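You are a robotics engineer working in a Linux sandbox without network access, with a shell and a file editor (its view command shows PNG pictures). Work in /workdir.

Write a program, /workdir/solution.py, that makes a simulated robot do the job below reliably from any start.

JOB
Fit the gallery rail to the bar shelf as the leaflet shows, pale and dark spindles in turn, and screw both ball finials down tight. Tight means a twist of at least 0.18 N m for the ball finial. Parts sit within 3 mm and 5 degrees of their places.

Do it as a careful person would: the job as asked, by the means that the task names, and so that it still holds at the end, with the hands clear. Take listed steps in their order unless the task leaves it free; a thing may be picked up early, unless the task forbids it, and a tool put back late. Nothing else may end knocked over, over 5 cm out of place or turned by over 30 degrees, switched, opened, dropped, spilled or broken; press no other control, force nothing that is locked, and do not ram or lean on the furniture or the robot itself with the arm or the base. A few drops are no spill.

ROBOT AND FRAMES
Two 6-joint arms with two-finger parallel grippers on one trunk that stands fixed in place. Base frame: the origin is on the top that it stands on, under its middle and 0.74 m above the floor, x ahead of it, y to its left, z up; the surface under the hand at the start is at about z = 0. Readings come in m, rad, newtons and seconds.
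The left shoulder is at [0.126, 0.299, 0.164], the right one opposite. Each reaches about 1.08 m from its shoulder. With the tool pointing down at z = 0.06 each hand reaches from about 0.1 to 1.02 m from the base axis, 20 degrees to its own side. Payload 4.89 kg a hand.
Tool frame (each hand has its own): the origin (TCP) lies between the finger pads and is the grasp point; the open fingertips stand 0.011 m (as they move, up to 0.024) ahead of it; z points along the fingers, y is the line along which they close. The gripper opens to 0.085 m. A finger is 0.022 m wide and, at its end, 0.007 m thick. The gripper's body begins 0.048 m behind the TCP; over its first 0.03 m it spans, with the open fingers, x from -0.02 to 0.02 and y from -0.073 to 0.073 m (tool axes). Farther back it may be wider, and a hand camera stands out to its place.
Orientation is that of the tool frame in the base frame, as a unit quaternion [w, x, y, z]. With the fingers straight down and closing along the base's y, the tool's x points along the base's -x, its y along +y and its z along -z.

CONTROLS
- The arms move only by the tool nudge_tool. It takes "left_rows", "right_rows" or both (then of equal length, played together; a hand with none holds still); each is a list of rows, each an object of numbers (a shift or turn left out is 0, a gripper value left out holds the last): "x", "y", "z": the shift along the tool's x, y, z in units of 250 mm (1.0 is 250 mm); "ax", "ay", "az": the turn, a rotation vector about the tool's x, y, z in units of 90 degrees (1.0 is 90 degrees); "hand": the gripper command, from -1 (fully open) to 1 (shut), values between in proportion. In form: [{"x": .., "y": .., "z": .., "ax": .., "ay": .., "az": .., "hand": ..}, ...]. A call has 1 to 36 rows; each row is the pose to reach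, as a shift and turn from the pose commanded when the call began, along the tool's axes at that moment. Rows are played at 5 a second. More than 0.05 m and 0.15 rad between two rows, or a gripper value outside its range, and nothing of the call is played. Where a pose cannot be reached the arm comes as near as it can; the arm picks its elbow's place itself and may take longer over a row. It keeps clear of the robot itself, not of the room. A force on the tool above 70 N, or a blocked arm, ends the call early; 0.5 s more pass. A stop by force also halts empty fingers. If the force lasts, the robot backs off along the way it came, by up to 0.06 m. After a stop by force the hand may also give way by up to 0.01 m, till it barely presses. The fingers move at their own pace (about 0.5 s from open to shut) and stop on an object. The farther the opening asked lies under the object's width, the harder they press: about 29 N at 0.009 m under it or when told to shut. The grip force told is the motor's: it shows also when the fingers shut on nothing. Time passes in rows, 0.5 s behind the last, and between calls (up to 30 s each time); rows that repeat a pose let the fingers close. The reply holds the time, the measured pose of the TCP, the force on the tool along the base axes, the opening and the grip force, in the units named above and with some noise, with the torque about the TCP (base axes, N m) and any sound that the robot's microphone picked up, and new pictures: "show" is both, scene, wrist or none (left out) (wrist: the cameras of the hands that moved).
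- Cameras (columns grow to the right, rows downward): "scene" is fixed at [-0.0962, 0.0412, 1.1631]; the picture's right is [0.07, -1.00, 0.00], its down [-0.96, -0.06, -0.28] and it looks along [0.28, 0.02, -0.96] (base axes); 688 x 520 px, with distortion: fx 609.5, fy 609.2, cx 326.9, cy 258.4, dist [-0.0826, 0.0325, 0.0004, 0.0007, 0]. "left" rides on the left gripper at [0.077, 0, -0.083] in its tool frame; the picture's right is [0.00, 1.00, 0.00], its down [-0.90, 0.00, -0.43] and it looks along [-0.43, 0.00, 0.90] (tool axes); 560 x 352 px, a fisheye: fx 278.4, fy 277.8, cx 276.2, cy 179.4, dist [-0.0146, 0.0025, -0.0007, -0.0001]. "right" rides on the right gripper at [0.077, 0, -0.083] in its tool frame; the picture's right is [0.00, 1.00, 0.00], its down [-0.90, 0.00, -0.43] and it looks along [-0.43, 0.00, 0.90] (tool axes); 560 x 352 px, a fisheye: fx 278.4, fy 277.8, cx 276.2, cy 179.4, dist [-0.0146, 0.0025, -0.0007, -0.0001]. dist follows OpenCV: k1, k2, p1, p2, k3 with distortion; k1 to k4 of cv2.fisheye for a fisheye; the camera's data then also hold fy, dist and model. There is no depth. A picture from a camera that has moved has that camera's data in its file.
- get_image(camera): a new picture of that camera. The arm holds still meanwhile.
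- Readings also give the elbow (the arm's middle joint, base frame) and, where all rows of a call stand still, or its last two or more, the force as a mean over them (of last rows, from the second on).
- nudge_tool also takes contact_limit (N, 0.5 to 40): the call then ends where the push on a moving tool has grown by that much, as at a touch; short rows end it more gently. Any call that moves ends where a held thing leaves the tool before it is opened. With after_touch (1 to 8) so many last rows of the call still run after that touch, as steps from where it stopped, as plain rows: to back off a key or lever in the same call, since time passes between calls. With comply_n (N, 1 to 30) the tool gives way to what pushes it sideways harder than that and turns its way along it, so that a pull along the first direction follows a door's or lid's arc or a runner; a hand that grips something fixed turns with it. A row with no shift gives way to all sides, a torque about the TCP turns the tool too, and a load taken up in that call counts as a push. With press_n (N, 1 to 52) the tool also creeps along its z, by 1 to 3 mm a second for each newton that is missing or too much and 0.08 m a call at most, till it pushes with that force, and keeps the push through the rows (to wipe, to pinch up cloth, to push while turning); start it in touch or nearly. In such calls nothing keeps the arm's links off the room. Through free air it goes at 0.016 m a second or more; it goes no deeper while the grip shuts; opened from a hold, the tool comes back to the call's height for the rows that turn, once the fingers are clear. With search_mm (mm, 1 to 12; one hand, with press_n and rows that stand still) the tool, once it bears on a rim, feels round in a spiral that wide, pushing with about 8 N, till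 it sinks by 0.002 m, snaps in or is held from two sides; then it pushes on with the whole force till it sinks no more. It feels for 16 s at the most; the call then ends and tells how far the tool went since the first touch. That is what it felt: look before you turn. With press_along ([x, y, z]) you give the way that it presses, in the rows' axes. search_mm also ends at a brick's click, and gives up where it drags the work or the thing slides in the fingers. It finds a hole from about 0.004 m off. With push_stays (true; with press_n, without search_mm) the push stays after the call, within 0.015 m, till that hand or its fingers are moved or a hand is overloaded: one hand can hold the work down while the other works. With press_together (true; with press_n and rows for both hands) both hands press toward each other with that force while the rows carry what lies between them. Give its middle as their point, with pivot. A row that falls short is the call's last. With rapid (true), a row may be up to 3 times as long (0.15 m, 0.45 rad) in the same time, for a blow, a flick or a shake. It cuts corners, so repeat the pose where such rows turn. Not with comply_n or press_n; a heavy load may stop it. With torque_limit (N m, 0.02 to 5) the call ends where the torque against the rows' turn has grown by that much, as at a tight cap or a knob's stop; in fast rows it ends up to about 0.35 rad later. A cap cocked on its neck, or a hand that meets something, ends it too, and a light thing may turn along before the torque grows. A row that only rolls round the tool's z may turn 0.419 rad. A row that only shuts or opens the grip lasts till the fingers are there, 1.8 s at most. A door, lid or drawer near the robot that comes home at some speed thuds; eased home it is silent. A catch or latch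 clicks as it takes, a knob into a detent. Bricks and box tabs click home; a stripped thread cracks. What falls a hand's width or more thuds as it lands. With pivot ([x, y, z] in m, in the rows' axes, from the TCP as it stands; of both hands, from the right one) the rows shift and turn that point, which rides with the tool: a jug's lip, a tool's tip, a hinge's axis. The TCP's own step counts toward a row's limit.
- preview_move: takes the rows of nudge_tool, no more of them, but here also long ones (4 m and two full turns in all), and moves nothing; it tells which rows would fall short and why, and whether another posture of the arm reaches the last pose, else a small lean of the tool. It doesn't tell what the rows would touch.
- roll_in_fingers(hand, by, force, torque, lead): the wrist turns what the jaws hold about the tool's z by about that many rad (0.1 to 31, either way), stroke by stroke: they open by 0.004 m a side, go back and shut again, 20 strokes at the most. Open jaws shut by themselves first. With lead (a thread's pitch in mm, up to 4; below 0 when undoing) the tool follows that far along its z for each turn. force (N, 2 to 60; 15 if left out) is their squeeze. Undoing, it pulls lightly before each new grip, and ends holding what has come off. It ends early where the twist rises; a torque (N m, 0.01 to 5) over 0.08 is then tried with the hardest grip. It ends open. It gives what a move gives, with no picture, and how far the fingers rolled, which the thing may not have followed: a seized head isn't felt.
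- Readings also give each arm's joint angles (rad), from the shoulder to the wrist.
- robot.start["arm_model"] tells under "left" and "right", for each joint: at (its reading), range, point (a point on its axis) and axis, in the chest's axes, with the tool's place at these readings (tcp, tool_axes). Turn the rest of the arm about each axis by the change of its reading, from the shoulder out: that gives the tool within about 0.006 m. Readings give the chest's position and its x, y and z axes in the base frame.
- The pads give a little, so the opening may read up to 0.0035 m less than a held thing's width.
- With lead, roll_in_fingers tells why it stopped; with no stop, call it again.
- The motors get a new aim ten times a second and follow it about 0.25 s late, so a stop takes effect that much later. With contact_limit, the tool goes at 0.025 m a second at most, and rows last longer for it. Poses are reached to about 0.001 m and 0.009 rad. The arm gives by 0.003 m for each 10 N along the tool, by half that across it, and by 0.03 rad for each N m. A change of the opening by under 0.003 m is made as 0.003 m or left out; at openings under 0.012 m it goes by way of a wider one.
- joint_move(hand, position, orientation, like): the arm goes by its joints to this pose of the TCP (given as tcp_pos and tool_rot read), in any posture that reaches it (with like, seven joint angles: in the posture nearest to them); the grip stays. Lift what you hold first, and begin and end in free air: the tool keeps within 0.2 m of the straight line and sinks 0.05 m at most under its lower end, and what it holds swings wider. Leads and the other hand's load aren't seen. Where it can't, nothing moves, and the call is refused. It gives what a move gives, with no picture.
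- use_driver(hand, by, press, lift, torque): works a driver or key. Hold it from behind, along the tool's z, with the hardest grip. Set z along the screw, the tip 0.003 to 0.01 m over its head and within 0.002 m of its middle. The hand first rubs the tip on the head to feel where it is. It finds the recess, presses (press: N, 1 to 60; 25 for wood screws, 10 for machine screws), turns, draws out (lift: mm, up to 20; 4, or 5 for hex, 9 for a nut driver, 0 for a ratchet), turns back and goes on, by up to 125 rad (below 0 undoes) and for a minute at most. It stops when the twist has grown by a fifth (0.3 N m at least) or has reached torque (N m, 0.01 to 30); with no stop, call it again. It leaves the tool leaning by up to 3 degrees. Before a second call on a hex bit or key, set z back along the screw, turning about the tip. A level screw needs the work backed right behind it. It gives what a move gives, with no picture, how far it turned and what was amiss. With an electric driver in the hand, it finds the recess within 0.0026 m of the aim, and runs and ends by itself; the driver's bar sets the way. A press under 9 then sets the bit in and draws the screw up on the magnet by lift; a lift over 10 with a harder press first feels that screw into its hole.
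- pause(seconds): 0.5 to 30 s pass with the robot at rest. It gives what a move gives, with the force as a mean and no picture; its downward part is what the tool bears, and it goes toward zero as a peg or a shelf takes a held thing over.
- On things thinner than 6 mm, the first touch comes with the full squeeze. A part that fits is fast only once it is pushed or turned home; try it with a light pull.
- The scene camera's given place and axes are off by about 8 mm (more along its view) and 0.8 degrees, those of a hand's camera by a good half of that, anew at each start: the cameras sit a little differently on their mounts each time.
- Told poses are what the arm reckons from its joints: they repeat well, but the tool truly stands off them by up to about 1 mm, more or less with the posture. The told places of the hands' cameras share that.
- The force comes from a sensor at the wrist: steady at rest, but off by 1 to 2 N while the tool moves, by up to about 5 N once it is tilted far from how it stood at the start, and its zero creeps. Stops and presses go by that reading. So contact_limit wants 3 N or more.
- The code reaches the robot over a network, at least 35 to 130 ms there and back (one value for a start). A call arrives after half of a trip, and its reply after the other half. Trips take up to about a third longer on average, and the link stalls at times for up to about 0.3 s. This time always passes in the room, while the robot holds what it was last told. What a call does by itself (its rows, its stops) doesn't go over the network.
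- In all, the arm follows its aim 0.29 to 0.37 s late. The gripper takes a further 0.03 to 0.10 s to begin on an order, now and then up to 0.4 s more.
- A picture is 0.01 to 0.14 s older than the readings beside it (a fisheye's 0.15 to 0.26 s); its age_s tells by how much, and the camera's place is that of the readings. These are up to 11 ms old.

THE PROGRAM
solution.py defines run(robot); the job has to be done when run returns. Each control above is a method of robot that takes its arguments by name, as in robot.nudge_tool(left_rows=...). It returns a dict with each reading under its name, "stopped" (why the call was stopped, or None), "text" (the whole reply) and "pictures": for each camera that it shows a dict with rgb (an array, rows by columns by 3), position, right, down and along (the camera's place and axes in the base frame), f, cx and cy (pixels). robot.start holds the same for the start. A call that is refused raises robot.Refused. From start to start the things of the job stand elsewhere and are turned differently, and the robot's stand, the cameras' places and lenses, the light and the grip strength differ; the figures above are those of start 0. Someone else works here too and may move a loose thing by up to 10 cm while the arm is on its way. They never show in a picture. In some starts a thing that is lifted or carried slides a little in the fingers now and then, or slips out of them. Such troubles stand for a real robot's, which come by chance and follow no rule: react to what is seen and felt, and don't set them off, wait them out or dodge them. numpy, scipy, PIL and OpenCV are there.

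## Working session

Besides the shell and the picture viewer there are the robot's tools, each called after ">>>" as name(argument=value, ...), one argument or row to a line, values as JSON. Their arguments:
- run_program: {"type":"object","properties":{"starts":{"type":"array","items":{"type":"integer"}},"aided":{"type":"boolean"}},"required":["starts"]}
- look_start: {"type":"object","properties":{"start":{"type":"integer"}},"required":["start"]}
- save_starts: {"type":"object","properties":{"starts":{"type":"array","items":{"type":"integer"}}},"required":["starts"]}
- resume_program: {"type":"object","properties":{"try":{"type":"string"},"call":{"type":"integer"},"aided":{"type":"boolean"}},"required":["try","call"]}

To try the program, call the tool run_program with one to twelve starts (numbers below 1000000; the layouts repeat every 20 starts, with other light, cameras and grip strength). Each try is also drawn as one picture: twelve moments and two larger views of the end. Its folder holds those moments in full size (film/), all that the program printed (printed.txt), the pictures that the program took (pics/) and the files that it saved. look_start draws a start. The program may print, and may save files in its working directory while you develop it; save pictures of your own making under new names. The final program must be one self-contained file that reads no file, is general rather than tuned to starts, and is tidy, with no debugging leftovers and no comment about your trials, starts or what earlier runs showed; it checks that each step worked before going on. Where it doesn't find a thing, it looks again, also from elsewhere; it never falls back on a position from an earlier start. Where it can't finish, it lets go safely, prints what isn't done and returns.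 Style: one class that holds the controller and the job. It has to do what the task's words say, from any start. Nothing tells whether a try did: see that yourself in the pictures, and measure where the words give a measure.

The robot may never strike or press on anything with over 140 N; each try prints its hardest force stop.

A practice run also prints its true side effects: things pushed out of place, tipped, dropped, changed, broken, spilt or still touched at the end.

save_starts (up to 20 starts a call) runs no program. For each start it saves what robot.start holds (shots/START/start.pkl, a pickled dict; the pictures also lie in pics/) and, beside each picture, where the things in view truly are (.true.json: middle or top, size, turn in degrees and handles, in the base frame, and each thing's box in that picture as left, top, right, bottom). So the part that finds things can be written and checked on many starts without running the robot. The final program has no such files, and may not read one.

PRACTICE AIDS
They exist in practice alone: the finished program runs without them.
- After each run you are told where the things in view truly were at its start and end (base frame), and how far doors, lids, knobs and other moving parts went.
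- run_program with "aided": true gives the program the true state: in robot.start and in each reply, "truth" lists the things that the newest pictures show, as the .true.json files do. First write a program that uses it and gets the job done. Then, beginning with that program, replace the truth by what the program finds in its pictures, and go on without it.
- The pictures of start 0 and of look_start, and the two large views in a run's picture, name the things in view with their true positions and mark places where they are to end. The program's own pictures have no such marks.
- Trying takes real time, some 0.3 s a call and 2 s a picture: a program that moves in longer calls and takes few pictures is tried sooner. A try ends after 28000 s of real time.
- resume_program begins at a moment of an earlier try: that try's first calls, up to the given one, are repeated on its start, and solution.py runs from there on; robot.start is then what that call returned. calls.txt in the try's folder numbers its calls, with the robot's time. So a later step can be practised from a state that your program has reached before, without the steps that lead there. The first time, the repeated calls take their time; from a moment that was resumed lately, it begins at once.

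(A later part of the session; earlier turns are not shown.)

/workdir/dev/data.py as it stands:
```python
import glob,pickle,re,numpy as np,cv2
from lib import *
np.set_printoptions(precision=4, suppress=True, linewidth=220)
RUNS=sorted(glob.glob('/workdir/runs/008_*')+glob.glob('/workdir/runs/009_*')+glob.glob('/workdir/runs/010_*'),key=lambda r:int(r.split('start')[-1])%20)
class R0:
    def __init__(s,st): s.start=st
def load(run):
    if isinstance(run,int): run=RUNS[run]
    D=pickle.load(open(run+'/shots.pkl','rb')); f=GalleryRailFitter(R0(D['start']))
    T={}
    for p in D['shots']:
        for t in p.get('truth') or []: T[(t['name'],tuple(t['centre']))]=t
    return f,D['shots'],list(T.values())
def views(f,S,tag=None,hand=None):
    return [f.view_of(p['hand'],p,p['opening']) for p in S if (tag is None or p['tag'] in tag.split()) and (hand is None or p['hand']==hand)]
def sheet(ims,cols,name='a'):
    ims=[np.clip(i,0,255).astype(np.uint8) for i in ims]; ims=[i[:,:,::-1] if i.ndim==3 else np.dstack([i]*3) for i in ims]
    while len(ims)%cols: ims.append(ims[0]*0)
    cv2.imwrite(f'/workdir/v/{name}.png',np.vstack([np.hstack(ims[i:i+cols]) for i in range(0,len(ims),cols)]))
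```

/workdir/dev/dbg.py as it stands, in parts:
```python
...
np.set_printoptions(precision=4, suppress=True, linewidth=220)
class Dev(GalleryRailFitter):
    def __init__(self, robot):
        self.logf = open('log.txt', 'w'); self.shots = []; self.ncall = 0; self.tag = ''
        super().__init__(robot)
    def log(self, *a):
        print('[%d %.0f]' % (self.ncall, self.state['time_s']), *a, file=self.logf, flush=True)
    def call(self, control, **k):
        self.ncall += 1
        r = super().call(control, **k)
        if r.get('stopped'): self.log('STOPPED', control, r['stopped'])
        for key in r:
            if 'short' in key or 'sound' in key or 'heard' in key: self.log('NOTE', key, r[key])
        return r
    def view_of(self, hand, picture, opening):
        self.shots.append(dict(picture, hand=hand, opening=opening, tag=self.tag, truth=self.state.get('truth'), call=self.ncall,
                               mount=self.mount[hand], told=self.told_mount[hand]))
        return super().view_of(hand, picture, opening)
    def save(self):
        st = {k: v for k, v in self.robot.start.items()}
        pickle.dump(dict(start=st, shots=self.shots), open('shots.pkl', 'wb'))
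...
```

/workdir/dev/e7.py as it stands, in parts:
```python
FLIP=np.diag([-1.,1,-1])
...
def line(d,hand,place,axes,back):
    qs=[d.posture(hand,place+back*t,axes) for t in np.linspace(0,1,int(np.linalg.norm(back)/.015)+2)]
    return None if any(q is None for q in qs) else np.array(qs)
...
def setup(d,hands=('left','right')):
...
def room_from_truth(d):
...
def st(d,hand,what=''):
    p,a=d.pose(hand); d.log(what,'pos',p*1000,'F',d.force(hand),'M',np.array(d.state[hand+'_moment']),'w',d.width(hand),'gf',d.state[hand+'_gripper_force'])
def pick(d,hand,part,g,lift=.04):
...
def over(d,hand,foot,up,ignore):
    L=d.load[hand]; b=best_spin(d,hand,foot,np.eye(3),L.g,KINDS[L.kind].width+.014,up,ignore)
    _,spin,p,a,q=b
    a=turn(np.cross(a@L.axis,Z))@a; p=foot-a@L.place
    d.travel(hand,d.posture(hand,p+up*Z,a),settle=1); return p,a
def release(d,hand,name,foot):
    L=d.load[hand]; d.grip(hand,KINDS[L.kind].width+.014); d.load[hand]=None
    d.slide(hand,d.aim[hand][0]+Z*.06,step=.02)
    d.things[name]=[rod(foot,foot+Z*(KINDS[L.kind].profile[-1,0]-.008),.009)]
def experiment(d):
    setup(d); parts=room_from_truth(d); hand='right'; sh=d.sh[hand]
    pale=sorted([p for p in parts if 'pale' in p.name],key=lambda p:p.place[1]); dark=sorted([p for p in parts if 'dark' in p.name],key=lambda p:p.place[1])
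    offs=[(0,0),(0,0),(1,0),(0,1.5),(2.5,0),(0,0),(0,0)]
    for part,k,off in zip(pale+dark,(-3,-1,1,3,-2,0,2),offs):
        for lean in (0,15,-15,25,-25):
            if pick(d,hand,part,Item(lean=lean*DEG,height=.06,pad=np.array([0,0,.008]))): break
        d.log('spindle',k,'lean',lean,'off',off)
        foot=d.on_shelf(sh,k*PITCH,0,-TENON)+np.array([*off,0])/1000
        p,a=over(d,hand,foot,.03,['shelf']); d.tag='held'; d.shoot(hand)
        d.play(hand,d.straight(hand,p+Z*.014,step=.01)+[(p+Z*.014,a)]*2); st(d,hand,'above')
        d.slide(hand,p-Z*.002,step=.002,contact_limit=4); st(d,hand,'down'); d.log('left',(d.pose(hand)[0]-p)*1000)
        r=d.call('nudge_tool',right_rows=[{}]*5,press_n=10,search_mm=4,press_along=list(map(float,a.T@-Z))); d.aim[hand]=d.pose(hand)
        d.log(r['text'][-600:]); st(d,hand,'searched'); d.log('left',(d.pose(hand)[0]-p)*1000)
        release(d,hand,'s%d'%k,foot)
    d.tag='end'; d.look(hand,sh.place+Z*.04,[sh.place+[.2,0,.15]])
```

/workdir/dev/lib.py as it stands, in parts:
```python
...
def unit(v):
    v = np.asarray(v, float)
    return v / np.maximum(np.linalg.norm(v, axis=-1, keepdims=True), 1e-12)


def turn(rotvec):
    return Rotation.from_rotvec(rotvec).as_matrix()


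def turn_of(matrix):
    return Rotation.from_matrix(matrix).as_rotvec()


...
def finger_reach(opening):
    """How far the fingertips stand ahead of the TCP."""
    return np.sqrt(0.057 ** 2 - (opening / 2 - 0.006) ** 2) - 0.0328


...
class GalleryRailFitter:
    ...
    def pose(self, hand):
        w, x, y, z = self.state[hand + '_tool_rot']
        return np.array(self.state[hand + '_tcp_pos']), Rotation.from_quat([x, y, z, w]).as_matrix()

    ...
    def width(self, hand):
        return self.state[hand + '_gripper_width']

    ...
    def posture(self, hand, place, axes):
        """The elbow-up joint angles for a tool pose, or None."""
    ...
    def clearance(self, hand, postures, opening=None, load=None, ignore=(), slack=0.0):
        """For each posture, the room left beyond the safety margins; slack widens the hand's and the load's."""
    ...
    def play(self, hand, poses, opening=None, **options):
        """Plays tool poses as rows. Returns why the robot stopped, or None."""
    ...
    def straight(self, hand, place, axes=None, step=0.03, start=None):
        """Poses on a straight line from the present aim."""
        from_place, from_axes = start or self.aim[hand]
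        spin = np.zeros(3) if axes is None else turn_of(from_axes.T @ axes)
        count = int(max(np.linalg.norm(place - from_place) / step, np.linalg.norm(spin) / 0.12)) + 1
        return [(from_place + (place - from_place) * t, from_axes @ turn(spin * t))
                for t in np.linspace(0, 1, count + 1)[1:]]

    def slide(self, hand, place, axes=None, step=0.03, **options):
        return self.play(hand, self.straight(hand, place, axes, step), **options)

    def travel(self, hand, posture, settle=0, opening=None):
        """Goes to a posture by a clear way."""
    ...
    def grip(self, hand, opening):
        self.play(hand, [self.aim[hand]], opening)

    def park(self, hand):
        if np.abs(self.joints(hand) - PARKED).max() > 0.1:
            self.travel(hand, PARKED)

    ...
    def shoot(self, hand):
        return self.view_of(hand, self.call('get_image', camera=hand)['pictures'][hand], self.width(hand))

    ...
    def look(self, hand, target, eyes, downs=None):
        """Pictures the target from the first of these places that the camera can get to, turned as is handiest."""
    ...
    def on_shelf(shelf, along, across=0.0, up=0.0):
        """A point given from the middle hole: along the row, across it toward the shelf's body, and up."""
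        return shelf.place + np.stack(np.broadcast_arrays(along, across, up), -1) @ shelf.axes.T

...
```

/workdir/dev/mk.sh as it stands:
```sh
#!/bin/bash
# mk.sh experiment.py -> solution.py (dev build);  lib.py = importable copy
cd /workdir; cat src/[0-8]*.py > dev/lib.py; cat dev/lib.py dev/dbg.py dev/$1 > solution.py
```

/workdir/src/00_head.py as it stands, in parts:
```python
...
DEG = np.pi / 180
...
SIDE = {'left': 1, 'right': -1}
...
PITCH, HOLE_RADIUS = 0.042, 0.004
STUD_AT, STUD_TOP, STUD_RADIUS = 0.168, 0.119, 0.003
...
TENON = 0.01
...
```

```bash
cd /workdir; cut -c1-420 runs/011_start9/log.txt
```

```text
[14 37] left (np.float64(1.0), array([-0.0006,  0.0005, -0.0035, -0.0047,  0.009 ,  0.002 ,  0.0029,  0.0048, -0.0004,  0.0031, -0.0004])) [0.1498 0.0922 0.0336]
[26 70] right (np.float64(1.0), array([ 0.0044, -0.0005, -0.0043, -0.0045,  0.0117,  0.0001, -0.0023,  0.0047, -0.0004,  0.0039, -0.0001])) [0.1499 0.092  0.0336]
[29 76] gripped pos [190.5 340.4  79.4] F [-0.1 -0.9 -0.2] M [ 0.14 -0.01  0.02] w 0.0143 gf 39.2
[30 77] lifted pos [190.3 340.3 119.6] F [ 0.4 -0.6 -1. ] M [ 0.1   0.06 -0.02] w 0.0143 gf 38.5
[30 77] spindle -3 lean 0 off (0, 0)
[33 82] above pos [145.6 218.6 108.4] F [ 0.2 -2.1  5.9] M [0.08 0.06 0.01] w 0.0143 gf 39.6
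[34 83] STOPPED nudge_tool stopped in row 3 (right hand): the force on the tool changed by as much as was asked; the commanded pose now lies on the row's line, as far along as the tool got
[34 83] down pos [145.6 218.8 108.4] F [ 0.5 -0.5  1. ] M [0.17 0.05 0.01] w 0.0143 gf 39.1
[34 83] left [ 0.1961  0.6473 16.9213]
[35 100] 9]
right_tcp_pos: [0.1458, 0.2199, 0.1053]
right_tool_rot: [0.001, -0.606, 0.795, 0.002]
right_contact_force: [-0.5, -2.2, 9.3]
right_mean force: [0.41, -1.12, 7.4]
right_moment: [-0.03, 0.03, 0.0]
right_gripper_width: 0.0148
right_gripper_force: 38.8
right_joint angles: [1.227, 0.468, 0.0, 1.628, 2.098, 1.569, -0.075]
right_elbow: [0.118, -0.237, 0.543]
right joints allow a turn about the tool's z of: [3.142, -2.967]
the right tool went since the first touch: [0.0003, 0.0009, -0.003]
chest position: [-0.0, -0.0001, 0.1642]
chest axes: [[1.0, 0.0, 0.0], [0.0, 1.0, 0.0001], [0.0, -0.0001, 1.0]]
[35 100] searched pos [145.8 219.9 105.3] F [-0.5 -2.2  9.3] M [-0.03  0.03  0.  ] w 0.0148 gf 38.8
[35 100] left [ 0.3961  1.7473 13.8213]
[40 109] gripped pos [190.3 390.   79.7] F [ 0.2 -0.9  0.6] M [0.13 0.06 0.02] w 0.0143 gf 38.6
[41 111] lifted pos [190.2 389.5 119.8] F [ 0.2 -0.5 -0.9] M [ 0.08  0.04 -0.01] w 0.0143 gf 38.2
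[41 111] spindle -1 lean 0 off (0, 0)
[44 117] above pos [148.5 133.9 106.7] F [ 0.1 -0.6 -0.2] M [0.08 0.01 0.01] w 0.0143 gf 39.1
[45 120] STOPPED nudge_tool stopped in row 9 (right hand): the force on the tool changed by as much as was asked; the commanded pose now lies on the row's line, as far along as the tool got
[45 120] down pos [148.7 133.9  92.5] F [-0.1 -0.7 -0.2] M [ 0.12 -0.03  0.  ] w 0.0143 gf 38.8
[45 120] left [0.5141 0.0474 0.7188]
[46 137] 0.587]
right_tcp_pos: [0.1499, 0.1316, 0.0915]
right_tool_rot: [-0.006, -0.245, 0.97, 0.003]
right_contact_force: [-7.1, 2.3, 6.9]
right_mean force: [-0.39, -0.19, 7.44]
right_moment: [0.21, 0.22, 0.03]
right_gripper_width: 0.0143
right_gripper_force: 38.6
right_joint angles: [1.161, 0.307, 0.0, 1.906, 2.211, 1.557, 0.667]
right_elbow: [0.105, -0.299, 0.5689]
right joints allow a turn about the tool's z of: [2.269, -3.665]
the right tool went since the first touch: [0.0014, -0.0024, -0.0009]
chest position: [-0.0, -0.0001, 0.1642]
chest axes: [[1.0, 0.0, 0.0], [0.0, 1.0, 0.0], [0.0, 0.0, 1.0]]
[46 137] searched pos [149.9 131.6  91.5] F [-7.1  2.3  6.9] M [0.21 0.22 0.03] w 0.0143 gf 38.6
[46 137] left [ 1.7141 -2.2526 -0.2812]
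[51 147] gripped pos [190.8 438.9  90.8] F [0.8 0.2 1.2] M [-0.04  0.1   0.06] w 0.0148 gf 38.6
[52 148] lifted pos [191.8 438.5 119.6] F [ 0.1 -0.2 -0.1] M [0.03 0.05 0.01] w 0.0148 gf 39.2
[52 148] spindle 1 lean 15 off (1, 0)
[55 154] above pos [153.7  50.7 116.2] F [-0.4 -0.9 -0.7] M [ 0.13 -0.05 -0.01] w 0.0148 gf 38.4
[56 156] STOPPED nudge_tool stopped in row 5 (right hand): the force on the tool changed by as much as was asked; the commanded pose now lies on the row's line, as far along as the tool got
[56 156] down pos [153.9  50.4 112.7] F [ 0.1 -1.1 -0.9] M [ 0.15  0.03 -0.03] w 0.0148 gf 38.5
[56 156] left [ 0.8256 -0.7772  9.8195]
[57 174] 5869]
right_tcp_pos: [0.1528, 0.0504, 0.1008]
right_tool_rot: [-0.11, -0.503, 0.855, -0.062]
right_contact_force: [-0.3, -0.2, 7.1]
right_mean force: [-0.48, -1.47, 6.75]
right_moment: [0.32, 0.0, -0.03]
right_gripper_width: 0.0143
right_gripper_force: 38.7
right_joint angles: [1.087, 0.23, 0.0, 1.929, 1.906, 1.56, 0.021]
right_elbow: [0.099, -0.3311, 0.578]
right joints allow a turn about the tool's z of: [2.967, -2.967]
the right tool went since the first touch: [-0.0012, -0.0006, -0.0033]
chest position: [-0.0, -0.0001, 0.1642]
chest axes: [[1.0, 0.0, 0.0], [0.0, 1.0, 0.0], [0.0, 0.0, 1.0]]
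[57 174] searched pos [152.8  50.4 100.8] F [-0.3 -0.2  7.1] M [ 0.32  0.   -0.03] w 0.0143 gf 38.7
[57 174] left [-0.2744 -0.7772 -2.0805]
[62 184] gripped pos [194.2 488.7  78.9] F [ 0.9 -0.6  2. ] M [-0.07  0.11  0.05] w 0.0143 gf 39.2
[63 185] lifted pos [193.9 488.  118.6] F [0.6 1.1 0.5] M [-0.15  0.09  0.09] w 0.0143 gf 38.9
[63 185] spindle 3 lean 25 off (0, 1.5)
[66 192] above pos [156.7 -28.3 103.8] F [-0.8 -2.1 -0.7] M [ 0.26 -0.11  0.  ] w 0.0143 gf 39.4
[67 193] STOPPED nudge_tool stopped in row 4 (right hand): the force on the tool changed by as much as was asked; the commanded pose now lies on the row's line, as far along as the tool got
[67 193] down pos [156.7 -28.4 101.8] F [-0.9 -1.8 -0.1] M [ 0.18 -0.11  0.02] w 0.0143 gf 39.2
[67 193] left [ 1.1537 -0.1151 10.8165]
[68 199] STOPPED nudge_tool stopped in row 5 (right hand): it sank and bears again, or is held from two sides; the commanded pose is now the measured one
[68 199] 0]
right_mean force: [-0.9, -2.11, 6.02]
right_moment: [0.19, -0.08, -0.02]
right_gripper_width: 0.0143
right_gripper_force: 38.7
right_joint angles: [1.059, 0.183, 0.0, 2.014, 1.77, 1.682, -0.225]
right_elbow: [0.0919, -0.3489, 0.5821]
right joints allow a turn about the tool's z of: [3.142, -2.793]
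the right tool went since the first touch: [-0.0008, -0.0025, -0.01]
chest position: [-0.0, -0.0001, 0.1642]
chest axes: [[1.0, 0.0, 0.0], [0.0, 1.0, 0.0], [0.0, 0.0, 1.0]]
stopped in row 5 (right hand): it sank and bears again, or is held from two sides; the commanded pose is now the measured one
[68 199] searched pos [156.1 -30.6  92. ] F [-0.5 -1.8  0. ] M [ 0.19 -0.08 -0.02] w 0.0143 gf 38.7
[68 199] left [ 0.5537 -2.3151  1.0165]
[73 209] gripped pos [249.5 390.   80.4] F [ 0.5 -0.7  0.7] M [0.11 0.1  0.  ] w 0.0143 gf 38.8
[74 210] lifted pos [249.3 389.9 120.1] F [ 0.6 -0.3 -0.8] M [ 0.06  0.07 -0.02] w 0.0143 gf 38.5
[74 210] spindle -2 lean 0 off (2.5, 0)
[77 215] above pos [149.1 175.  107.3] F [ 0.7 -0.2  0. ] M [0.04 0.11 0.02] w 0.0143 gf 38.9
[78 216] STOPPED nudge_tool stopped in row 5 (right hand): the force on the tool changed by as much as was asked; the commanded pose now lies on the row's line, as far along as the tool got
[78 216] down pos [148.6 175.1 102.4] F [-0.4 -0.6 -0.6] M [0.12 0.05 0.01] w 0.0143 gf 38.7
[78 216] left [-0.6889 -0.5899  9.918 ]
[79 220] STOPPED nudge_tool stopped in row 5 (right hand): it sank and bears again, or is held from two sides; the commanded pose is now the measured one
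[79 220] .5, 0.9]
right_mean force: [-0.8, -1.45, 6.17]
right_moment: [0.02, 0.14, 0.01]
right_gripper_width: 0.0143
right_gripper_force: 38.8
right_joint angles: [1.197, 0.387, 0.0, 1.791, 2.19, 1.569, -0.113]
right_elbow: [0.1119, -0.268, 0.5581]
right joints allow a turn about the tool's z of: [3.142, -2.793]
the right tool went since the first touch: [0.0, -0.0008, -0.009]
chest position: [-0.0, -0.0001, 0.1642]
chest axes: [[1.0, 0.0, 0.0], [0.0, 1.0, 0.0], [0.0, 0.0, 1.0]]
stopped in row 5 (right hand): it sank and bears again, or is held from two sides; the commanded pose is now the measured one
[79 220] searched pos [148.5 174.2  93.2] F [ 0.7 -0.5  0.9] M [0.02 0.14 0.01] w 0.0143 gf 38.8
[79 220] left [-0.7889 -1.4899  0.718 ]
[84 229] gripped pos [249.6 440.6  80. ] F [-0.2 -0.7 -0.2] M [ 0.12 -0.03  0.02] w 0.0143 gf 39.4
[85 230] lifted pos [249.7 440.8 119.6] F [-0.3 -0.6 -0.8] M [ 0.1  -0.04 -0.02] w 0.0143 gf 39.0
[85 230] spindle 0 lean 0 off (0, 0)
[88 237] above pos [150.2  92.1 105.7] F [ 0.  -0.7 -0.5] M [0.13 0.03 0.02] w 0.0143 gf 39.1
[89 238] STOPPED nudge_tool stopped in row 5 (right hand): the force on the tool changed by as much as was asked; the commanded pose now lies on the row's line, as far along as the tool got
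[89 238] down pos [150.2  92.3 102.7] F [ 0.3 -0.7 -0.1] M [0.11 0.04 0.02] w 0.0143 gf 38.6
[89 238] left [ 0.3258  0.2692 10.6202]
[90 244] STOPPED nudge_tool stopped in row 5 (right hand): it sank and bears again, or is held from two sides; the commanded pose is now the measured one
[90 244] 1, 1.5]
right_mean force: [-0.5, -1.01, 6.66]
right_moment: [0.07, 0.06, 0.01]
right_gripper_width: 0.0143
right_gripper_force: 38.6
right_joint angles: [1.131, 0.22, 0.0, 2.025, 2.25, 1.569, 2.438]
right_elbow: [0.093, -0.333, 0.5791]
right joints allow a turn about the tool's z of: [0.524, -5.411]
the right tool went since the first touch: [0.0013, -0.0023, -0.0101]
chest position: [-0.0, -0.0001, 0.1642]
chest axes: [[1.0, 0.0, 0.0], [0.0, 1.0, 0.0], [0.0, 0.0, 1.0]]
stopped in row 5 (right hand): it sank and bears again, or is held from two sides; the commanded pose is now the measured one
[90 244] searched pos [151.3  90.1  92.9] F [0.4 0.1 1.5] M [0.07 0.06 0.01] w 0.0143 gf 38.6
[90 244] left [ 1.4258 -1.9308  0.8202]
[95 253] gripped pos [249.7 488.   80. ] F [1.6 0.1 0.9] M [-0.05  0.22  0.09] w 0.0143 gf 38.6
[96 254] lifted pos [249.3 487.9 120. ] F [ 1.1  0.8 -0.1] M [-0.13  0.16  0.05] w 0.0143 gf 38.6
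[96 254] spindle 2 lean 15 off (0, 0)
[99 264] above pos [153.   10.1 105.6] F [-0.3 -1.  -0.8] M [ 0.12 -0.06  0.01] w 0.0143 gf 38.9
[100 265] STOPPED nudge_tool stopped in row 4 (right hand): the force on the tool changed by as much as was asked; the commanded pose now lies on the row's line, as far along as the tool got
[100 265] down pos [153.2   9.9 102.5] F [-0.1 -0.7 -0.6] M [ 0.05 -0.07  0.  ] w 0.0143 gf 39.0
[100 265] left [ 0.2812  0.0034 10.4171]
[101 269] STOPPED nudge_tool stopped in row 5 (right hand): it sank and bears again, or is held from two sides; the commanded pose is now the measured one
[101 269] 0.2]
right_mean force: [-0.71, -2.55, 5.41]
right_moment: [0.21, -0.04, 0.0]
right_gripper_width: 0.0143
right_gripper_force: 38.6
right_joint angles: [1.115, 0.173, 0.0, 2.033, 1.963, 1.689, -0.443]
right_elbow: [0.086, -0.352, 0.5829]
right joints allow a turn about the tool's z of: [3.491, -2.618]
the right tool went since the first touch: [0.0005, 0.0006, -0.0094]
chest position: [-0.0, -0.0001, 0.1642]
chest axes: [[1.0, 0.0, 0.0], [0.0, 1.0, 0.0], [0.0, 0.0, 1.0]]
stopped in row 5 (right hand): it sank and bears again, or is held from two sides; the commanded pose is now the measured one
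[101 269] searched pos [153.5  10.6  93. ] F [-0.6 -2.  -0.2] M [ 0.21 -0.04  0.  ] w 0.0143 gf 38.6
[101 269] left [0.5812 0.7034 0.9171]
[105 276] real 288.1383764743805
```

```bash
cd /workdir/dev; cat > t.py <<'E'
from data import *
f,S,T=load('/workdir/runs/011_start9')
ims=[cv2.resize(p['rgb'][150:352,180:380],None,fx=2,fy=2,interpolation=cv2.INTER_CUBIC) for p in S if p['tag']=='held']
e=[p['rgb'] for p in S if p['tag']=='end'][0]
sheet(ims+[cv2.resize(e[:, 100:450],(400,404))],4)
E
python t.py
```

```text
(no output)
```

View /workdir/v/a.png

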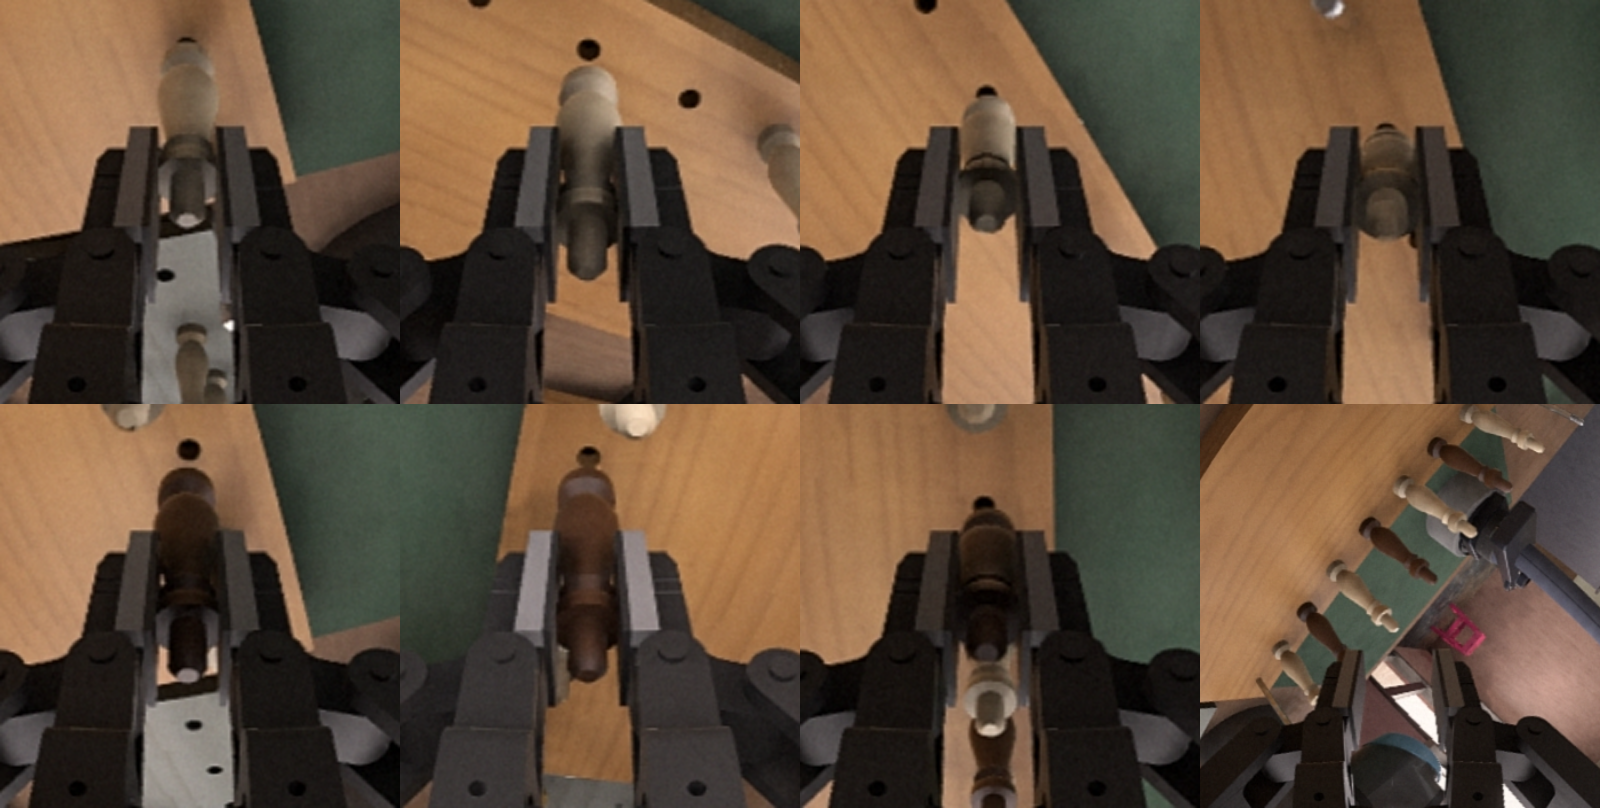

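```bash
cd /workdir && python - <<'E'
s=open('dev/dbg.py').read()
s=s.replace('''    def save(self):''','''    def checkpoint(self, name):
        self.log('CHECKPOINT', name, self.ncall)
        pickle.dump({k: v for k, v in self.__dict__.items() if k not in ('robot', 'logf', 'shots')} | dict(start0=self.start0), open('cp_%s.pkl' % name, 'wb'))
    def save(self):''')
s=s.replace('''        super().__init__(robot)
''','''        if RESUME:
            self.__dict__.update(pickle.load(open('/workdir/runs/' + RESUME, 'rb'))); self.robot = robot; self.state.update(robot.start)
        else:
            self.start0 = dict(robot.start); super().__init__(robot)
''')
s=s.replace("st = {k: v for k, v in self.robot.start.items()}","st = self.start0")
s=s.replace("class Dev(","RESUME = None\nclass Dev(")
open('dev/dbg.py','w').write(s)
s=open('dev/e7.py').read()
open('dev/x_common.py','w').write(s[:s.index('def experiment')]+'''
def search(d,hand,n=10,mm=4):
    a=d.aim[hand][1]
    r=d.call('nudge_tool',**{hand+'_rows':[{}]*5},press_n=n,search_mm=mm,press_along=list(map(float,a.T@-Z))); d.aim[hand]=d.pose(hand)
    d.log([l for l in r['text'].split('\\n') if 'since the first' in l]); st(d,hand,'searched')
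''')
E
sed -i 's#dev/dbg.py dev/$1#dev/dbg.py $(for f in "$@"; do echo dev/$f; done)#' dev/mk.sh
cat > dev/e8.py <<'E'
def experiment(d):
    setup(d); d.parts=parts=room_from_truth(d); hand='right'; sh=d.sh[hand]
    pale=sorted([p for p in parts if 'pale' in p.name],key=lambda p:p.place[1]); dark=sorted([p for p in parts if 'dark' in p.name],key=lambda p:p.place[1])
    for part,k in zip(pale+dark,(-3,-1,1,3,-2,0,2)):
        for lean in ((0,) if part.place[1]<.42 else ())+(25,-25,15):
            if pick(d,hand,part,Item(lean=lean*DEG,height=.06,pad=np.array([0,0,.008]))): break
        foot=d.on_shelf(sh,k*PITCH,0,-TENON)
        p,a=over(d,hand,foot,.04,['shelf']); d.tag='held'; d.shoot(hand)
        tr=[t for t in d.state['truth'] if 'spindle' in t['name'] and t['centre'][2]>.075]; d.log('truth',tr[0]['centre'] if tr else None,tr[0]['tilt'] if tr else None, d.pose(hand)[0]+d.pose(hand)[1]@(d.load[hand].place+.0415*d.load[hand].axis))
        d.slide(hand,p-Z*.002,step=.004,contact_limit=4); left=d.pose(hand)[0]-p; d.log('left',left*1000)
        if .005<left[2]<.013: search(d,hand); d.log('left',(d.pose(hand)[0]-p)*1000)
        release(d,hand,'s%d'%k,foot)
    d.checkpoint('spindles')
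    d.park('right'); hand='left'; sh=d.sh[hand]
    d.tag='fin'
    for f in [p for p in parts if p.kind=='finial']:
        c=f.place+Z*.017
        for e in ([0,0,.14],[.1,-.02,.1],[-.02,-.1,.1],[.1,.08,.09]):
            d.look(hand,c,[c+np.array(e)*k for k in (1,1.2,1.4)])
    d.tag='stud'; c=d.on_shelf(sh,STUD_AT,0,.075)
    for e in ([.1,0,.05],[.03,-.1,.06],[0,0,.14]): d.look(hand,c,[c+np.array(e)*k for k in (1,1.2,1.4)])
    posts=[p for p in parts if p.kind=='post']
    d.checkpoint('looked')
    for n,part in enumerate(posts):
        pick(d,hand,part,Item(lean=0,height=.047,pad=np.array([0,0,.008])))
        if n==1:
            foot=np.array([.40,.06,0]); p,a=over(d,hand,foot,.04,[]) if 0 else (None,None)
            a=d.aim[hand][1]; L=d.load[hand]; p=foot-a@L.place; d.travel(hand,d.posture(hand,p+Z*.04,a))
            d.slide(hand,p-Z*.003,step=.004,contact_limit=4); st(d,hand,'set'); release(d,hand,part.name,foot); part.place=foot
            d.park('left'); hand='right'; sh=d.sh[hand]; pick(d,hand,part,Item(lean=0,height=.047,pad=np.array([0,0,.008])))
        k=1-2*n; foot=d.on_shelf(sh,k*STUD_AT)
        p,a=over(d,hand,foot,.11,['shelf','stud%d'%k]); d.tag='heldpost'; d.shoot(hand)
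        d.slide(hand,p+Z*.07,step=.004,contact_limit=4); left=d.pose(hand)[0]-p; d.log('left',left*1000)
        if left[2]>.075: search(d,hand); d.log('left',(d.pose(hand)[0]-p)*1000)
        q=d.aim[hand][0].copy(); q[2]=p[2]-.002
        d.slide(hand,q,step=.004,contact_limit=6); st(d,hand,'down'); d.log('left',(d.pose(hand)[0]-p)*1000)
        release(d,hand,'post%d'%k,foot)
    d.checkpoint('posts')
    d.tag='end'; d.look(hand,sh.place+Z*.04,[sh.place+[.2,0,.15]])
E
dev/mk.sh x_common.py e8.py
```

```text
(no output)
```

>>> run_program(
  starts=[9],
  aided=true,
)

```text
start 9: the program ran to its end; ended at 312 s after 128 calls; force stops 0; side effects: gr post1 is still touched; picture: runs/012_start9/film.png
truly, at the start (base frame, m): bar shelf middle [0.205, 0.094, 0.06], turned -88.0 degrees; pale spindle middle [0.19, 0.49, 0.053], turned -90.0 degrees; dark spindle middle [0.25, 0.49, 0.053], turned -90.0 degrees; pale spindle middle [0.19, 0.44, 0.053], turned -90.0 degrees; dark spindle middle [0.25, 0.44, 0.053], turned -90.0 degrees; pale spindle middle [0.19, 0.39, 0.053], turned -90.0 degrees; dark spindle middle [0.25, 0.39, 0.053], turned -90.0 degrees; pale spindle middle [0.19, 0.34, 0.053], turned -90.0 degrees; end post middle [0.27, -0.18, 0.039], turned 9.0 degrees; end post middle [0.259, -0.267, 0.039], turned -94.0 degrees; hand rail middle [0.381, 0.412, 0.021], turned -86.0 degrees; ball finial middle [0.171, -0.155, 0.022], turned 130.0 degrees; ball finial middle [0.293, -0.143, 0.017], turned -11.0 degrees; gallery rail leaflet middle [0.503, -0.275, 0.133], turned -92.0 degrees; rail rest middle [0.381, 0.412, 0.007], turned -86.0 degrees
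truly, at the end (base frame, m): bar shelf middle [0.204, 0.092, 0.06], turned -89.0 degrees; pale spindle middle [0.152, -0.036, 0.066], turned 21.0 degrees; dark spindle middle [0.151, 0.006, 0.066], turned 45.0 degrees; pale spindle middle [0.15, 0.048, 0.066], turned -15.0 degrees; dark spindle middle [0.148, 0.09, 0.066], turned 30.0 degrees; pale spindle middle [0.147, 0.132, 0.066], turned 164.0 degrees; dark spindle middle [0.146, 0.175, 0.066], turned -75.0 degrees; pale spindle middle [0.145, 0.217, 0.066], turned -121.0 degrees; end post middle [0.153, -0.077, 0.064], turned 23.0 degrees; end post middle [0.259, -0.267, 0.079], turned -94.0 degrees; hand rail middle [0.381, 0.412, 0.021], turned -86.0 degrees; ball finial middle [0.171, -0.155, 0.022], turned 130.0 degrees; ball finial middle [0.293, -0.143, 0.017], turned -11.0 degrees; peg board middle [0.215, -0.209, 0.012], turned -86.0 degrees; yellow duster middle [0.306, -0.41, 0.023], its own corners [[0.299, -0.472, 0.001], [0.39, -0.487, 0.001], [0.306, -0.361, 0.044], [0.216, -0.341, 0.001]], 22% lying open; gallery rail leaflet middle [0.503, -0.275, 0.133], turned -92.0 degrees
EXC
```

```bash
cd /workdir; grep -v -e gripped -e lifted runs/012_start9/log.txt | cut -c1-150
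```

```text
[14 37] left (np.float64(0.9981060606060606), array([-0.001 ,  0.0007, -0.0046, -0.0034,  0.0081,  0.003 ,  0.003 ,  0.0047,  0.0006,  0.002 , -0.0005
[26 70] right (np.float64(1.0), array([ 0.0039, -0.0005, -0.0043, -0.0026,  0.0114,  0.0029, -0.0027,  0.0051, -0.0005, -0.0032, -0.0002])) [0.1498 0.
[32 80] truth [0.146, 0.218, 0.105] 0 [0.1461 0.218  0.1049]
[33 84] STOPPED nudge_tool stopped in row 11 (right hand): the force on the tool changed by as much as was asked; the commanded pose now lies on the r
[33 84] left [0.4666 0.8086 1.002 ]
[41 98] truth [0.148, 0.134, 0.105] 1 [0.1479 0.1335 0.1051]
[42 102] STOPPED nudge_tool stopped in row 11 (right hand): the force on the tool changed by as much as was asked; the commanded pose now lies on the 
[42 102] left [-0.4271 -0.2363  0.7013]
[50 115] truth [0.153, 0.05, 0.105] 0 [0.1525 0.0493 0.1056]
[51 118] STOPPED nudge_tool stopped in row 11 (right hand): the force on the tool changed by as much as was asked; the commanded pose now lies on the 
[51 118] left [1.3774 0.1918 1.0029]
[59 133] truth [0.153, -0.035, 0.104] 0 [ 0.1533 -0.0347  0.1043]
[60 136] STOPPED nudge_tool stopped in row 10 (right hand): the force on the tool changed by as much as was asked; the commanded pose now lies on the 
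[60 136] left [-0.1974 -0.3675  9.4015]
[61 154] ['the right tool went since the first touch: [0.0001, -0.0006, -0.0005]']
[61 154] searched pos [154.6 -31.9  93. ] F [-4.1  2.7  4. ] M [ 0.31  0.06 -0.03] w 0.0143 gf 39.3
[61 154] left [-0.0974 -0.7675  0.4015]
[69 168] truth [0.147, 0.175, 0.105] 0 [0.147  0.1753 0.105 ]
[70 170] STOPPED nudge_tool stopped in row 10 (right hand): the force on the tool changed by as much as was asked; the commanded pose now lies on the 
[70 170] left [ 0.0304  0.0312 10.2021]
[71 175] STOPPED nudge_tool stopped in row 5 (right hand): it sank and bears again, or is held from two sides; the commanded pose is now the measured 
[71 175] ['the right tool went since the first touch: [-0.0006, -0.0014, -0.0095]']
[71 175] searched pos [146.5 174.3  92.7] F [ 0.3 -0.7  1.3] M [0.09 0.05 0.01] w 0.0143 gf 39.0
[71 175] left [-0.3696 -1.1688  0.9021]
[79 192] truth [0.15, 0.092, 0.105] 0 [0.1497 0.0919 0.1051]
[80 195] STOPPED nudge_tool stopped in row 10 (right hand): the force on the tool changed by as much as was asked; the commanded pose now lies on the 
[80 195] left [-0.0772 -0.0426 10.8019]
[81 203] STOPPED nudge_tool stopped in row 5 (right hand): it sank and bears again, or is held from two sides; the commanded pose is now the measured 
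[81 203] ['the right tool went since the first touch: [-0.0013, -0.0023, -0.0099]']
[81 203] searched pos [148.6  93.   91.5] F [-0.2 -1.7  0. ] M [ 0.23 -0.08  0.01] w 0.0143 gf 38.6
[81 203] left [-1.1772 -2.3426  1.0019]
[89 222] truth [0.152, 0.008, 0.105] 0 [0.1522 0.0077 0.105 ]
[90 225] STOPPED nudge_tool stopped in row 10 (right hand): the force on the tool changed by as much as was asked; the commanded pose now lies on the 
[90 225] left [-0.1564  0.6953 10.9021]
[91 231] STOPPED nudge_tool stopped in row 5 (right hand): it sank and bears again, or is held from two sides; the commanded pose is now the measured 
[91 231] ['the right tool went since the first touch: [-0.0014, -0.0022, -0.01]']
[91 231] searched pos [151.   10.2  92.3] F [-0.4 -2.  -0.7] M [ 0.16 -0.06  0.  ] w 0.0143 gf 38.5
[91 231] left [-1.5564 -1.3047  0.9021]
[93 234] CHECKPOINT spindles 93
[113 284] CHECKPOINT looked 113
[120 296] STOPPED nudge_tool stopped in row 10 (left hand): the force on the tool changed by as much as was asked; the commanded pose now lies on the 
[120 296] left [-1.0766 -1.461  84.4446]
[121 301] STOPPED nudge_tool stopped in row 5 (left hand): it sank and bears again, or is held from two sides; the commanded pose is now the measured 
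[121 301] ['the left tool went since the first touch: [-0.0014, 0.0007, -0.0111]']
[121 301] searched pos [152.9 -78.2 164.1] F [ 0.1 -0.3  1.2] M [-0.01  0.    0.01] w 0.0221 gf 39.2
[121 301] left [-2.4766 -0.461  73.3446]
[122 302] STOPPED nudge_tool stopped in row 3 (left hand): the force on the tool changed by as much as was asked; the commanded pose now lies on the r
[122 302] down pos [152.9 -78.2 164.1] F [ 0.2 -0.1  0.8] M [-0.01  0.02  0.01] w 0.0221 gf 38.2
[122 302] left [-2.4766 -0.461  73.3446]
[128 312] Traceback (most recent call last):
  File "solution.py", line 622, in run
    try: experiment(d)
         ~~~~~~~~~~^^^
  File "solution.py", line 729, in experiment
    a=d.aim[hand][1]; L=d.load[hand]; p=foot-a@L.place; d.travel(hand,d.posture(hand,p+Z*.04,a))
                                                        ~~~~~~~~^^^^^^^^^^^^^^^^^^^^^^^^^^^^^^^^
  File "solution.py", line 454, in travel
    raise Unfinished(f'no clear way for the {hand} arm')
<run_path>.Unfinished: no clear way for the left arm

[128 312] real 317.0856716632843
```

```bash
cd /workdir/dev; cat > t.py <<'E'
from data import *
import pickle
f,S,T=load('/workdir/runs/012_start9')
ims=[]
for p in S:
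    if p['tag'] in('fin','stud'):
        ims.append(cv2.resize(p['rgb'][75:185,221:331],None,fx=3.5,fy=3.5,interpolation=cv2.INTER_CUBIC))
    if p['tag']=='heldpost': ims.append(cv2.resize(p['rgb'][100:352,150:402],(385,385),interpolation=cv2.INTER_CUBIC))
sheet(ims,4)
E
python t.py
```

```text
(no output)
```

View /workdir/v/a.png

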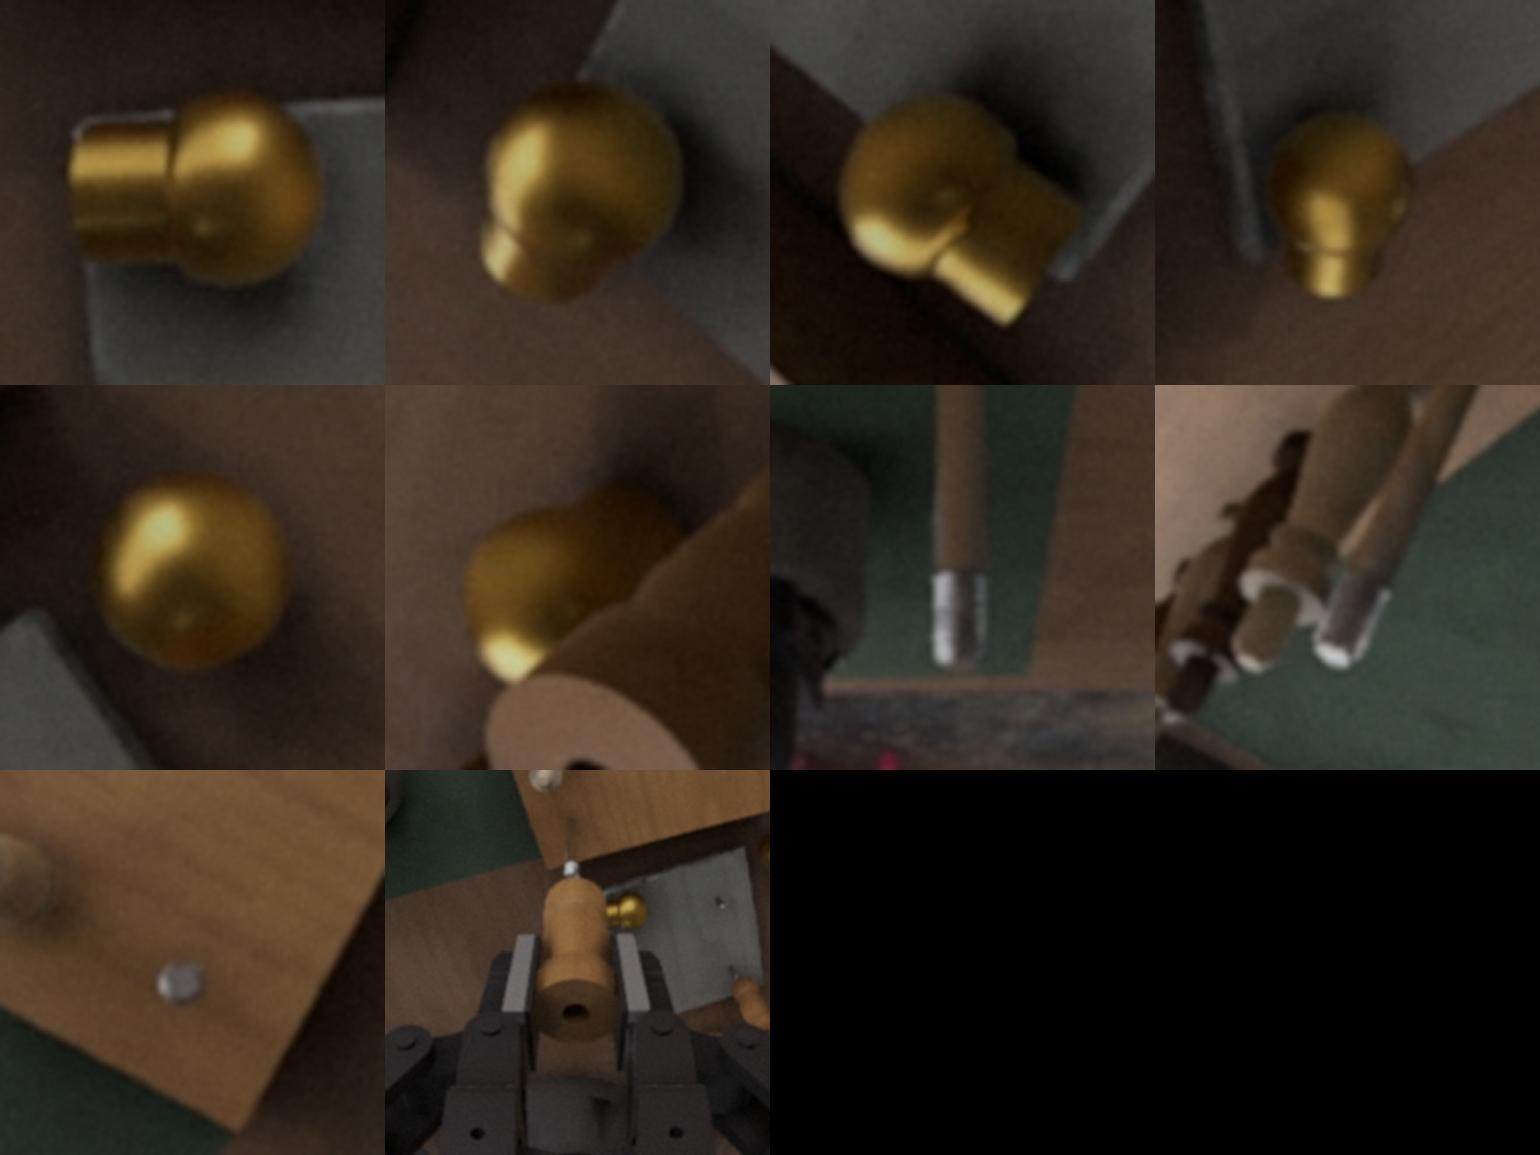

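```bash
cd /workdir; cat > dev/e9.py <<'E'
RESUME='012_start9/cp_looked.pkl'
def experiment(d):
    hand='left'
    for h in SIDE:
        d.sh[h].place=d.sh[h].place+[-.0013,-.0014,0]; d.sh[h].axes=turn(-.003*Z)@d.sh[h].axes
    d.sh['left'].axes=d.sh['right'].axes
    sh=d.sh[hand]
    posts=[p for p in d.parts if p.kind=='post']
    for n,part in enumerate(posts):
        pick(d,hand,part,Item(lean=0,height=.047,pad=np.array([0,0,.008])))
        if n==1:
            foot=np.array([.36,.06,0]); p,a=over(d,hand,foot+Z*.001,.04,[])
            d.slide(hand,p-Z*.003,step=.004,contact_limit=4); st(d,hand,'set'); release(d,hand,part.name,foot); part.place=foot
            d.park('left'); hand='right'; sh=d.sh[hand]; pick(d,hand,part,Item(lean=0,height=.047,pad=np.array([0,0,.008])))
        k=1-2*n; foot=d.on_shelf(sh,k*STUD_AT)
        p,a=over(d,hand,foot,.11,['shelf','stud%d'%k]); d.tag='heldpost'; d.shoot(hand)
        d.slide(hand,p+Z*.07,step=.004,contact_limit=4); left=d.pose(hand)[0]-p; d.log('left',left*1000)
        if left[2]>.08: search(d,hand); d.log('left',(d.pose(hand)[0]-p)*1000)
        for i in range(5):
            q=d.aim[hand][0].copy(); q[2]=max(p[2]-.002,q[2]-.02)
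            s=d.slide(hand,q,step=.004,contact_limit=12,**(dict(comply_n=2) if n==0 else {})); st(d,hand,'down'); d.log('left',(d.pose(hand)[0]-p)*1000, turn_of(d.pose(hand)[1]@a.T)/DEG)
            if n==0: d.aim[hand]=d.pose(hand)
        release(d,hand,'post%d'%k,foot)
    d.checkpoint('posts')
    d.tag='end'; d.look(hand,sh.place+Z*.04,[sh.place+[.2,0,.15]])
    # rail
    c=np.array([.381,.412,.021]); ax=turn(-86*DEG*Z)
    d.tag='rail'
    for k in (-1,1): d.look(hand,c+ax[:,0]*k*.15,[c+ax[:,0]*k*.13+[0,0,h] for h in (.14,.17,.2,.25)])
    name=[n for n in d.things if 'hand rail' in n][0]
    best=None
    for lean in (0,15,-15,25,-25):
        for flip in (0,np.pi):
            a=ax@turn(flip*Z)@turn(lean*DEG*Y)@FLIP
            p=c-a[:,2]*(finger_reach(.024)-.005+.011*abs(np.sin(lean*DEG))*0); qs=line(d,hand,p,a,.05*Z)
            if qs is not None and d.clearance(hand,qs,.045,None,[name,'rail rest']).min()>0 and best is None: best=(p,a,qs[-1],lean,flip)
    p,a,q,lean,flip=best; d.log('rail',lean,flip)
    d.travel(hand,q,opening=.045); d.play(hand,d.straight(hand,p,step=.015)+[(p,a)]); d.grip(hand,0.); st(d,hand,'gripped'); d.opening[hand]=d.width(hand)
    p,a=d.pose(hand); del d.things[name]
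    lp=a.T@(c-p); lp[1]=0; la=a.T@ax[:,0]; la[1]=0; la=unit(la)
    d.load[hand]=Item(place=lp,axis=la,balls=np.array([[*(lp+la*t),.012] for t in np.arange(-.18,.181,.015)]))
    d.slide(hand,p+Z*.12,step=.02); st(d,hand,'lifted'); d.tag='heldrail'; d.shoot(hand)
    a2=sh.axes@ax.T@a; mid=d.on_shelf(sh,0,0,.067); p2=mid-a2@lp
    d.travel(hand,d.posture(hand,p2+Z*.06,a2),settle=1); d.shoot(hand); d.rail=(p2,a2)
    d.log([t for t in d.state['truth'] if t['name']=='hand rail'])
    d.checkpoint('railover')
    d.tag='under'; t=d.on_shelf(sh,-STUD_AT+.02,0,.12)
    d.look('left',t,[t+[.17,y,z] for y in (0,.05,-.05) for z in (-.02,0,.02)])
E
dev/mk.sh x_common.py e9.py
```

```text
(no output)
```

>>> resume_program(
  try="012_start9",
  call=113,
  aided=true,
)

```text
start 9: the program ran to its end; ended at 340 s after 24 calls; force stops 0; side effects: none; picture: runs/013_start9/film.png
truly, at the start (base frame, m): bar shelf middle [0.205, 0.094, 0.06], turned -88.0 degrees; pale spindle middle [0.19, 0.49, 0.053], turned -90.0 degrees; dark spindle middle [0.25, 0.49, 0.053], turned -90.0 degrees; pale spindle middle [0.19, 0.44, 0.053], turned -90.0 degrees; dark spindle middle [0.25, 0.44, 0.053], turned -90.0 degrees; pale spindle middle [0.19, 0.39, 0.053], turned -90.0 degrees; dark spindle middle [0.25, 0.39, 0.053], turned -90.0 degrees; pale spindle middle [0.19, 0.34, 0.053], turned -90.0 degrees; end post middle [0.27, -0.18, 0.039], turned 9.0 degrees; end post middle [0.259, -0.267, 0.039], turned -94.0 degrees; hand rail middle [0.381, 0.412, 0.021], turned -86.0 degrees; ball finial middle [0.171, -0.155, 0.022], turned 130.0 degrees; ball finial middle [0.293, -0.143, 0.017], turned -11.0 degrees; gallery rail leaflet middle [0.503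, -0.275, 0.133], turned -92.0 degrees; rail rest middle [0.381, 0.412, 0.007], turned -86.0 degrees
truly, at the end (base frame, m): bar shelf middle [0.204, 0.092, 0.06], turned -88.0 degrees; pale spindle middle [0.152, -0.036, 0.066], turned 21.0 degrees; dark spindle middle [0.151, 0.006, 0.066], turned 45.0 degrees; pale spindle middle [0.15, 0.048, 0.066], turned -15.0 degrees; dark spindle middle [0.148, 0.09, 0.066], turned 30.0 degrees; pale spindle middle [0.147, 0.132, 0.066], turned 164.0 degrees; dark spindle middle [0.146, 0.175, 0.066], turned -75.0 degrees; pale spindle middle [0.145, 0.217, 0.066], turned -121.0 degrees; end post middle [0.153, -0.078, 0.064], turned 39.0 degrees; end post middle [0.359, 0.06, 0.03], turned -138.0 degrees; hand rail middle [0.381, 0.412, 0.021], turned -86.0 degrees; ball finial middle [0.171, -0.155, 0.022], turned 130.0 degrees; ball finial middle [0.293, -0.143, 0.017], turned -11.0 degrees
EXC
```

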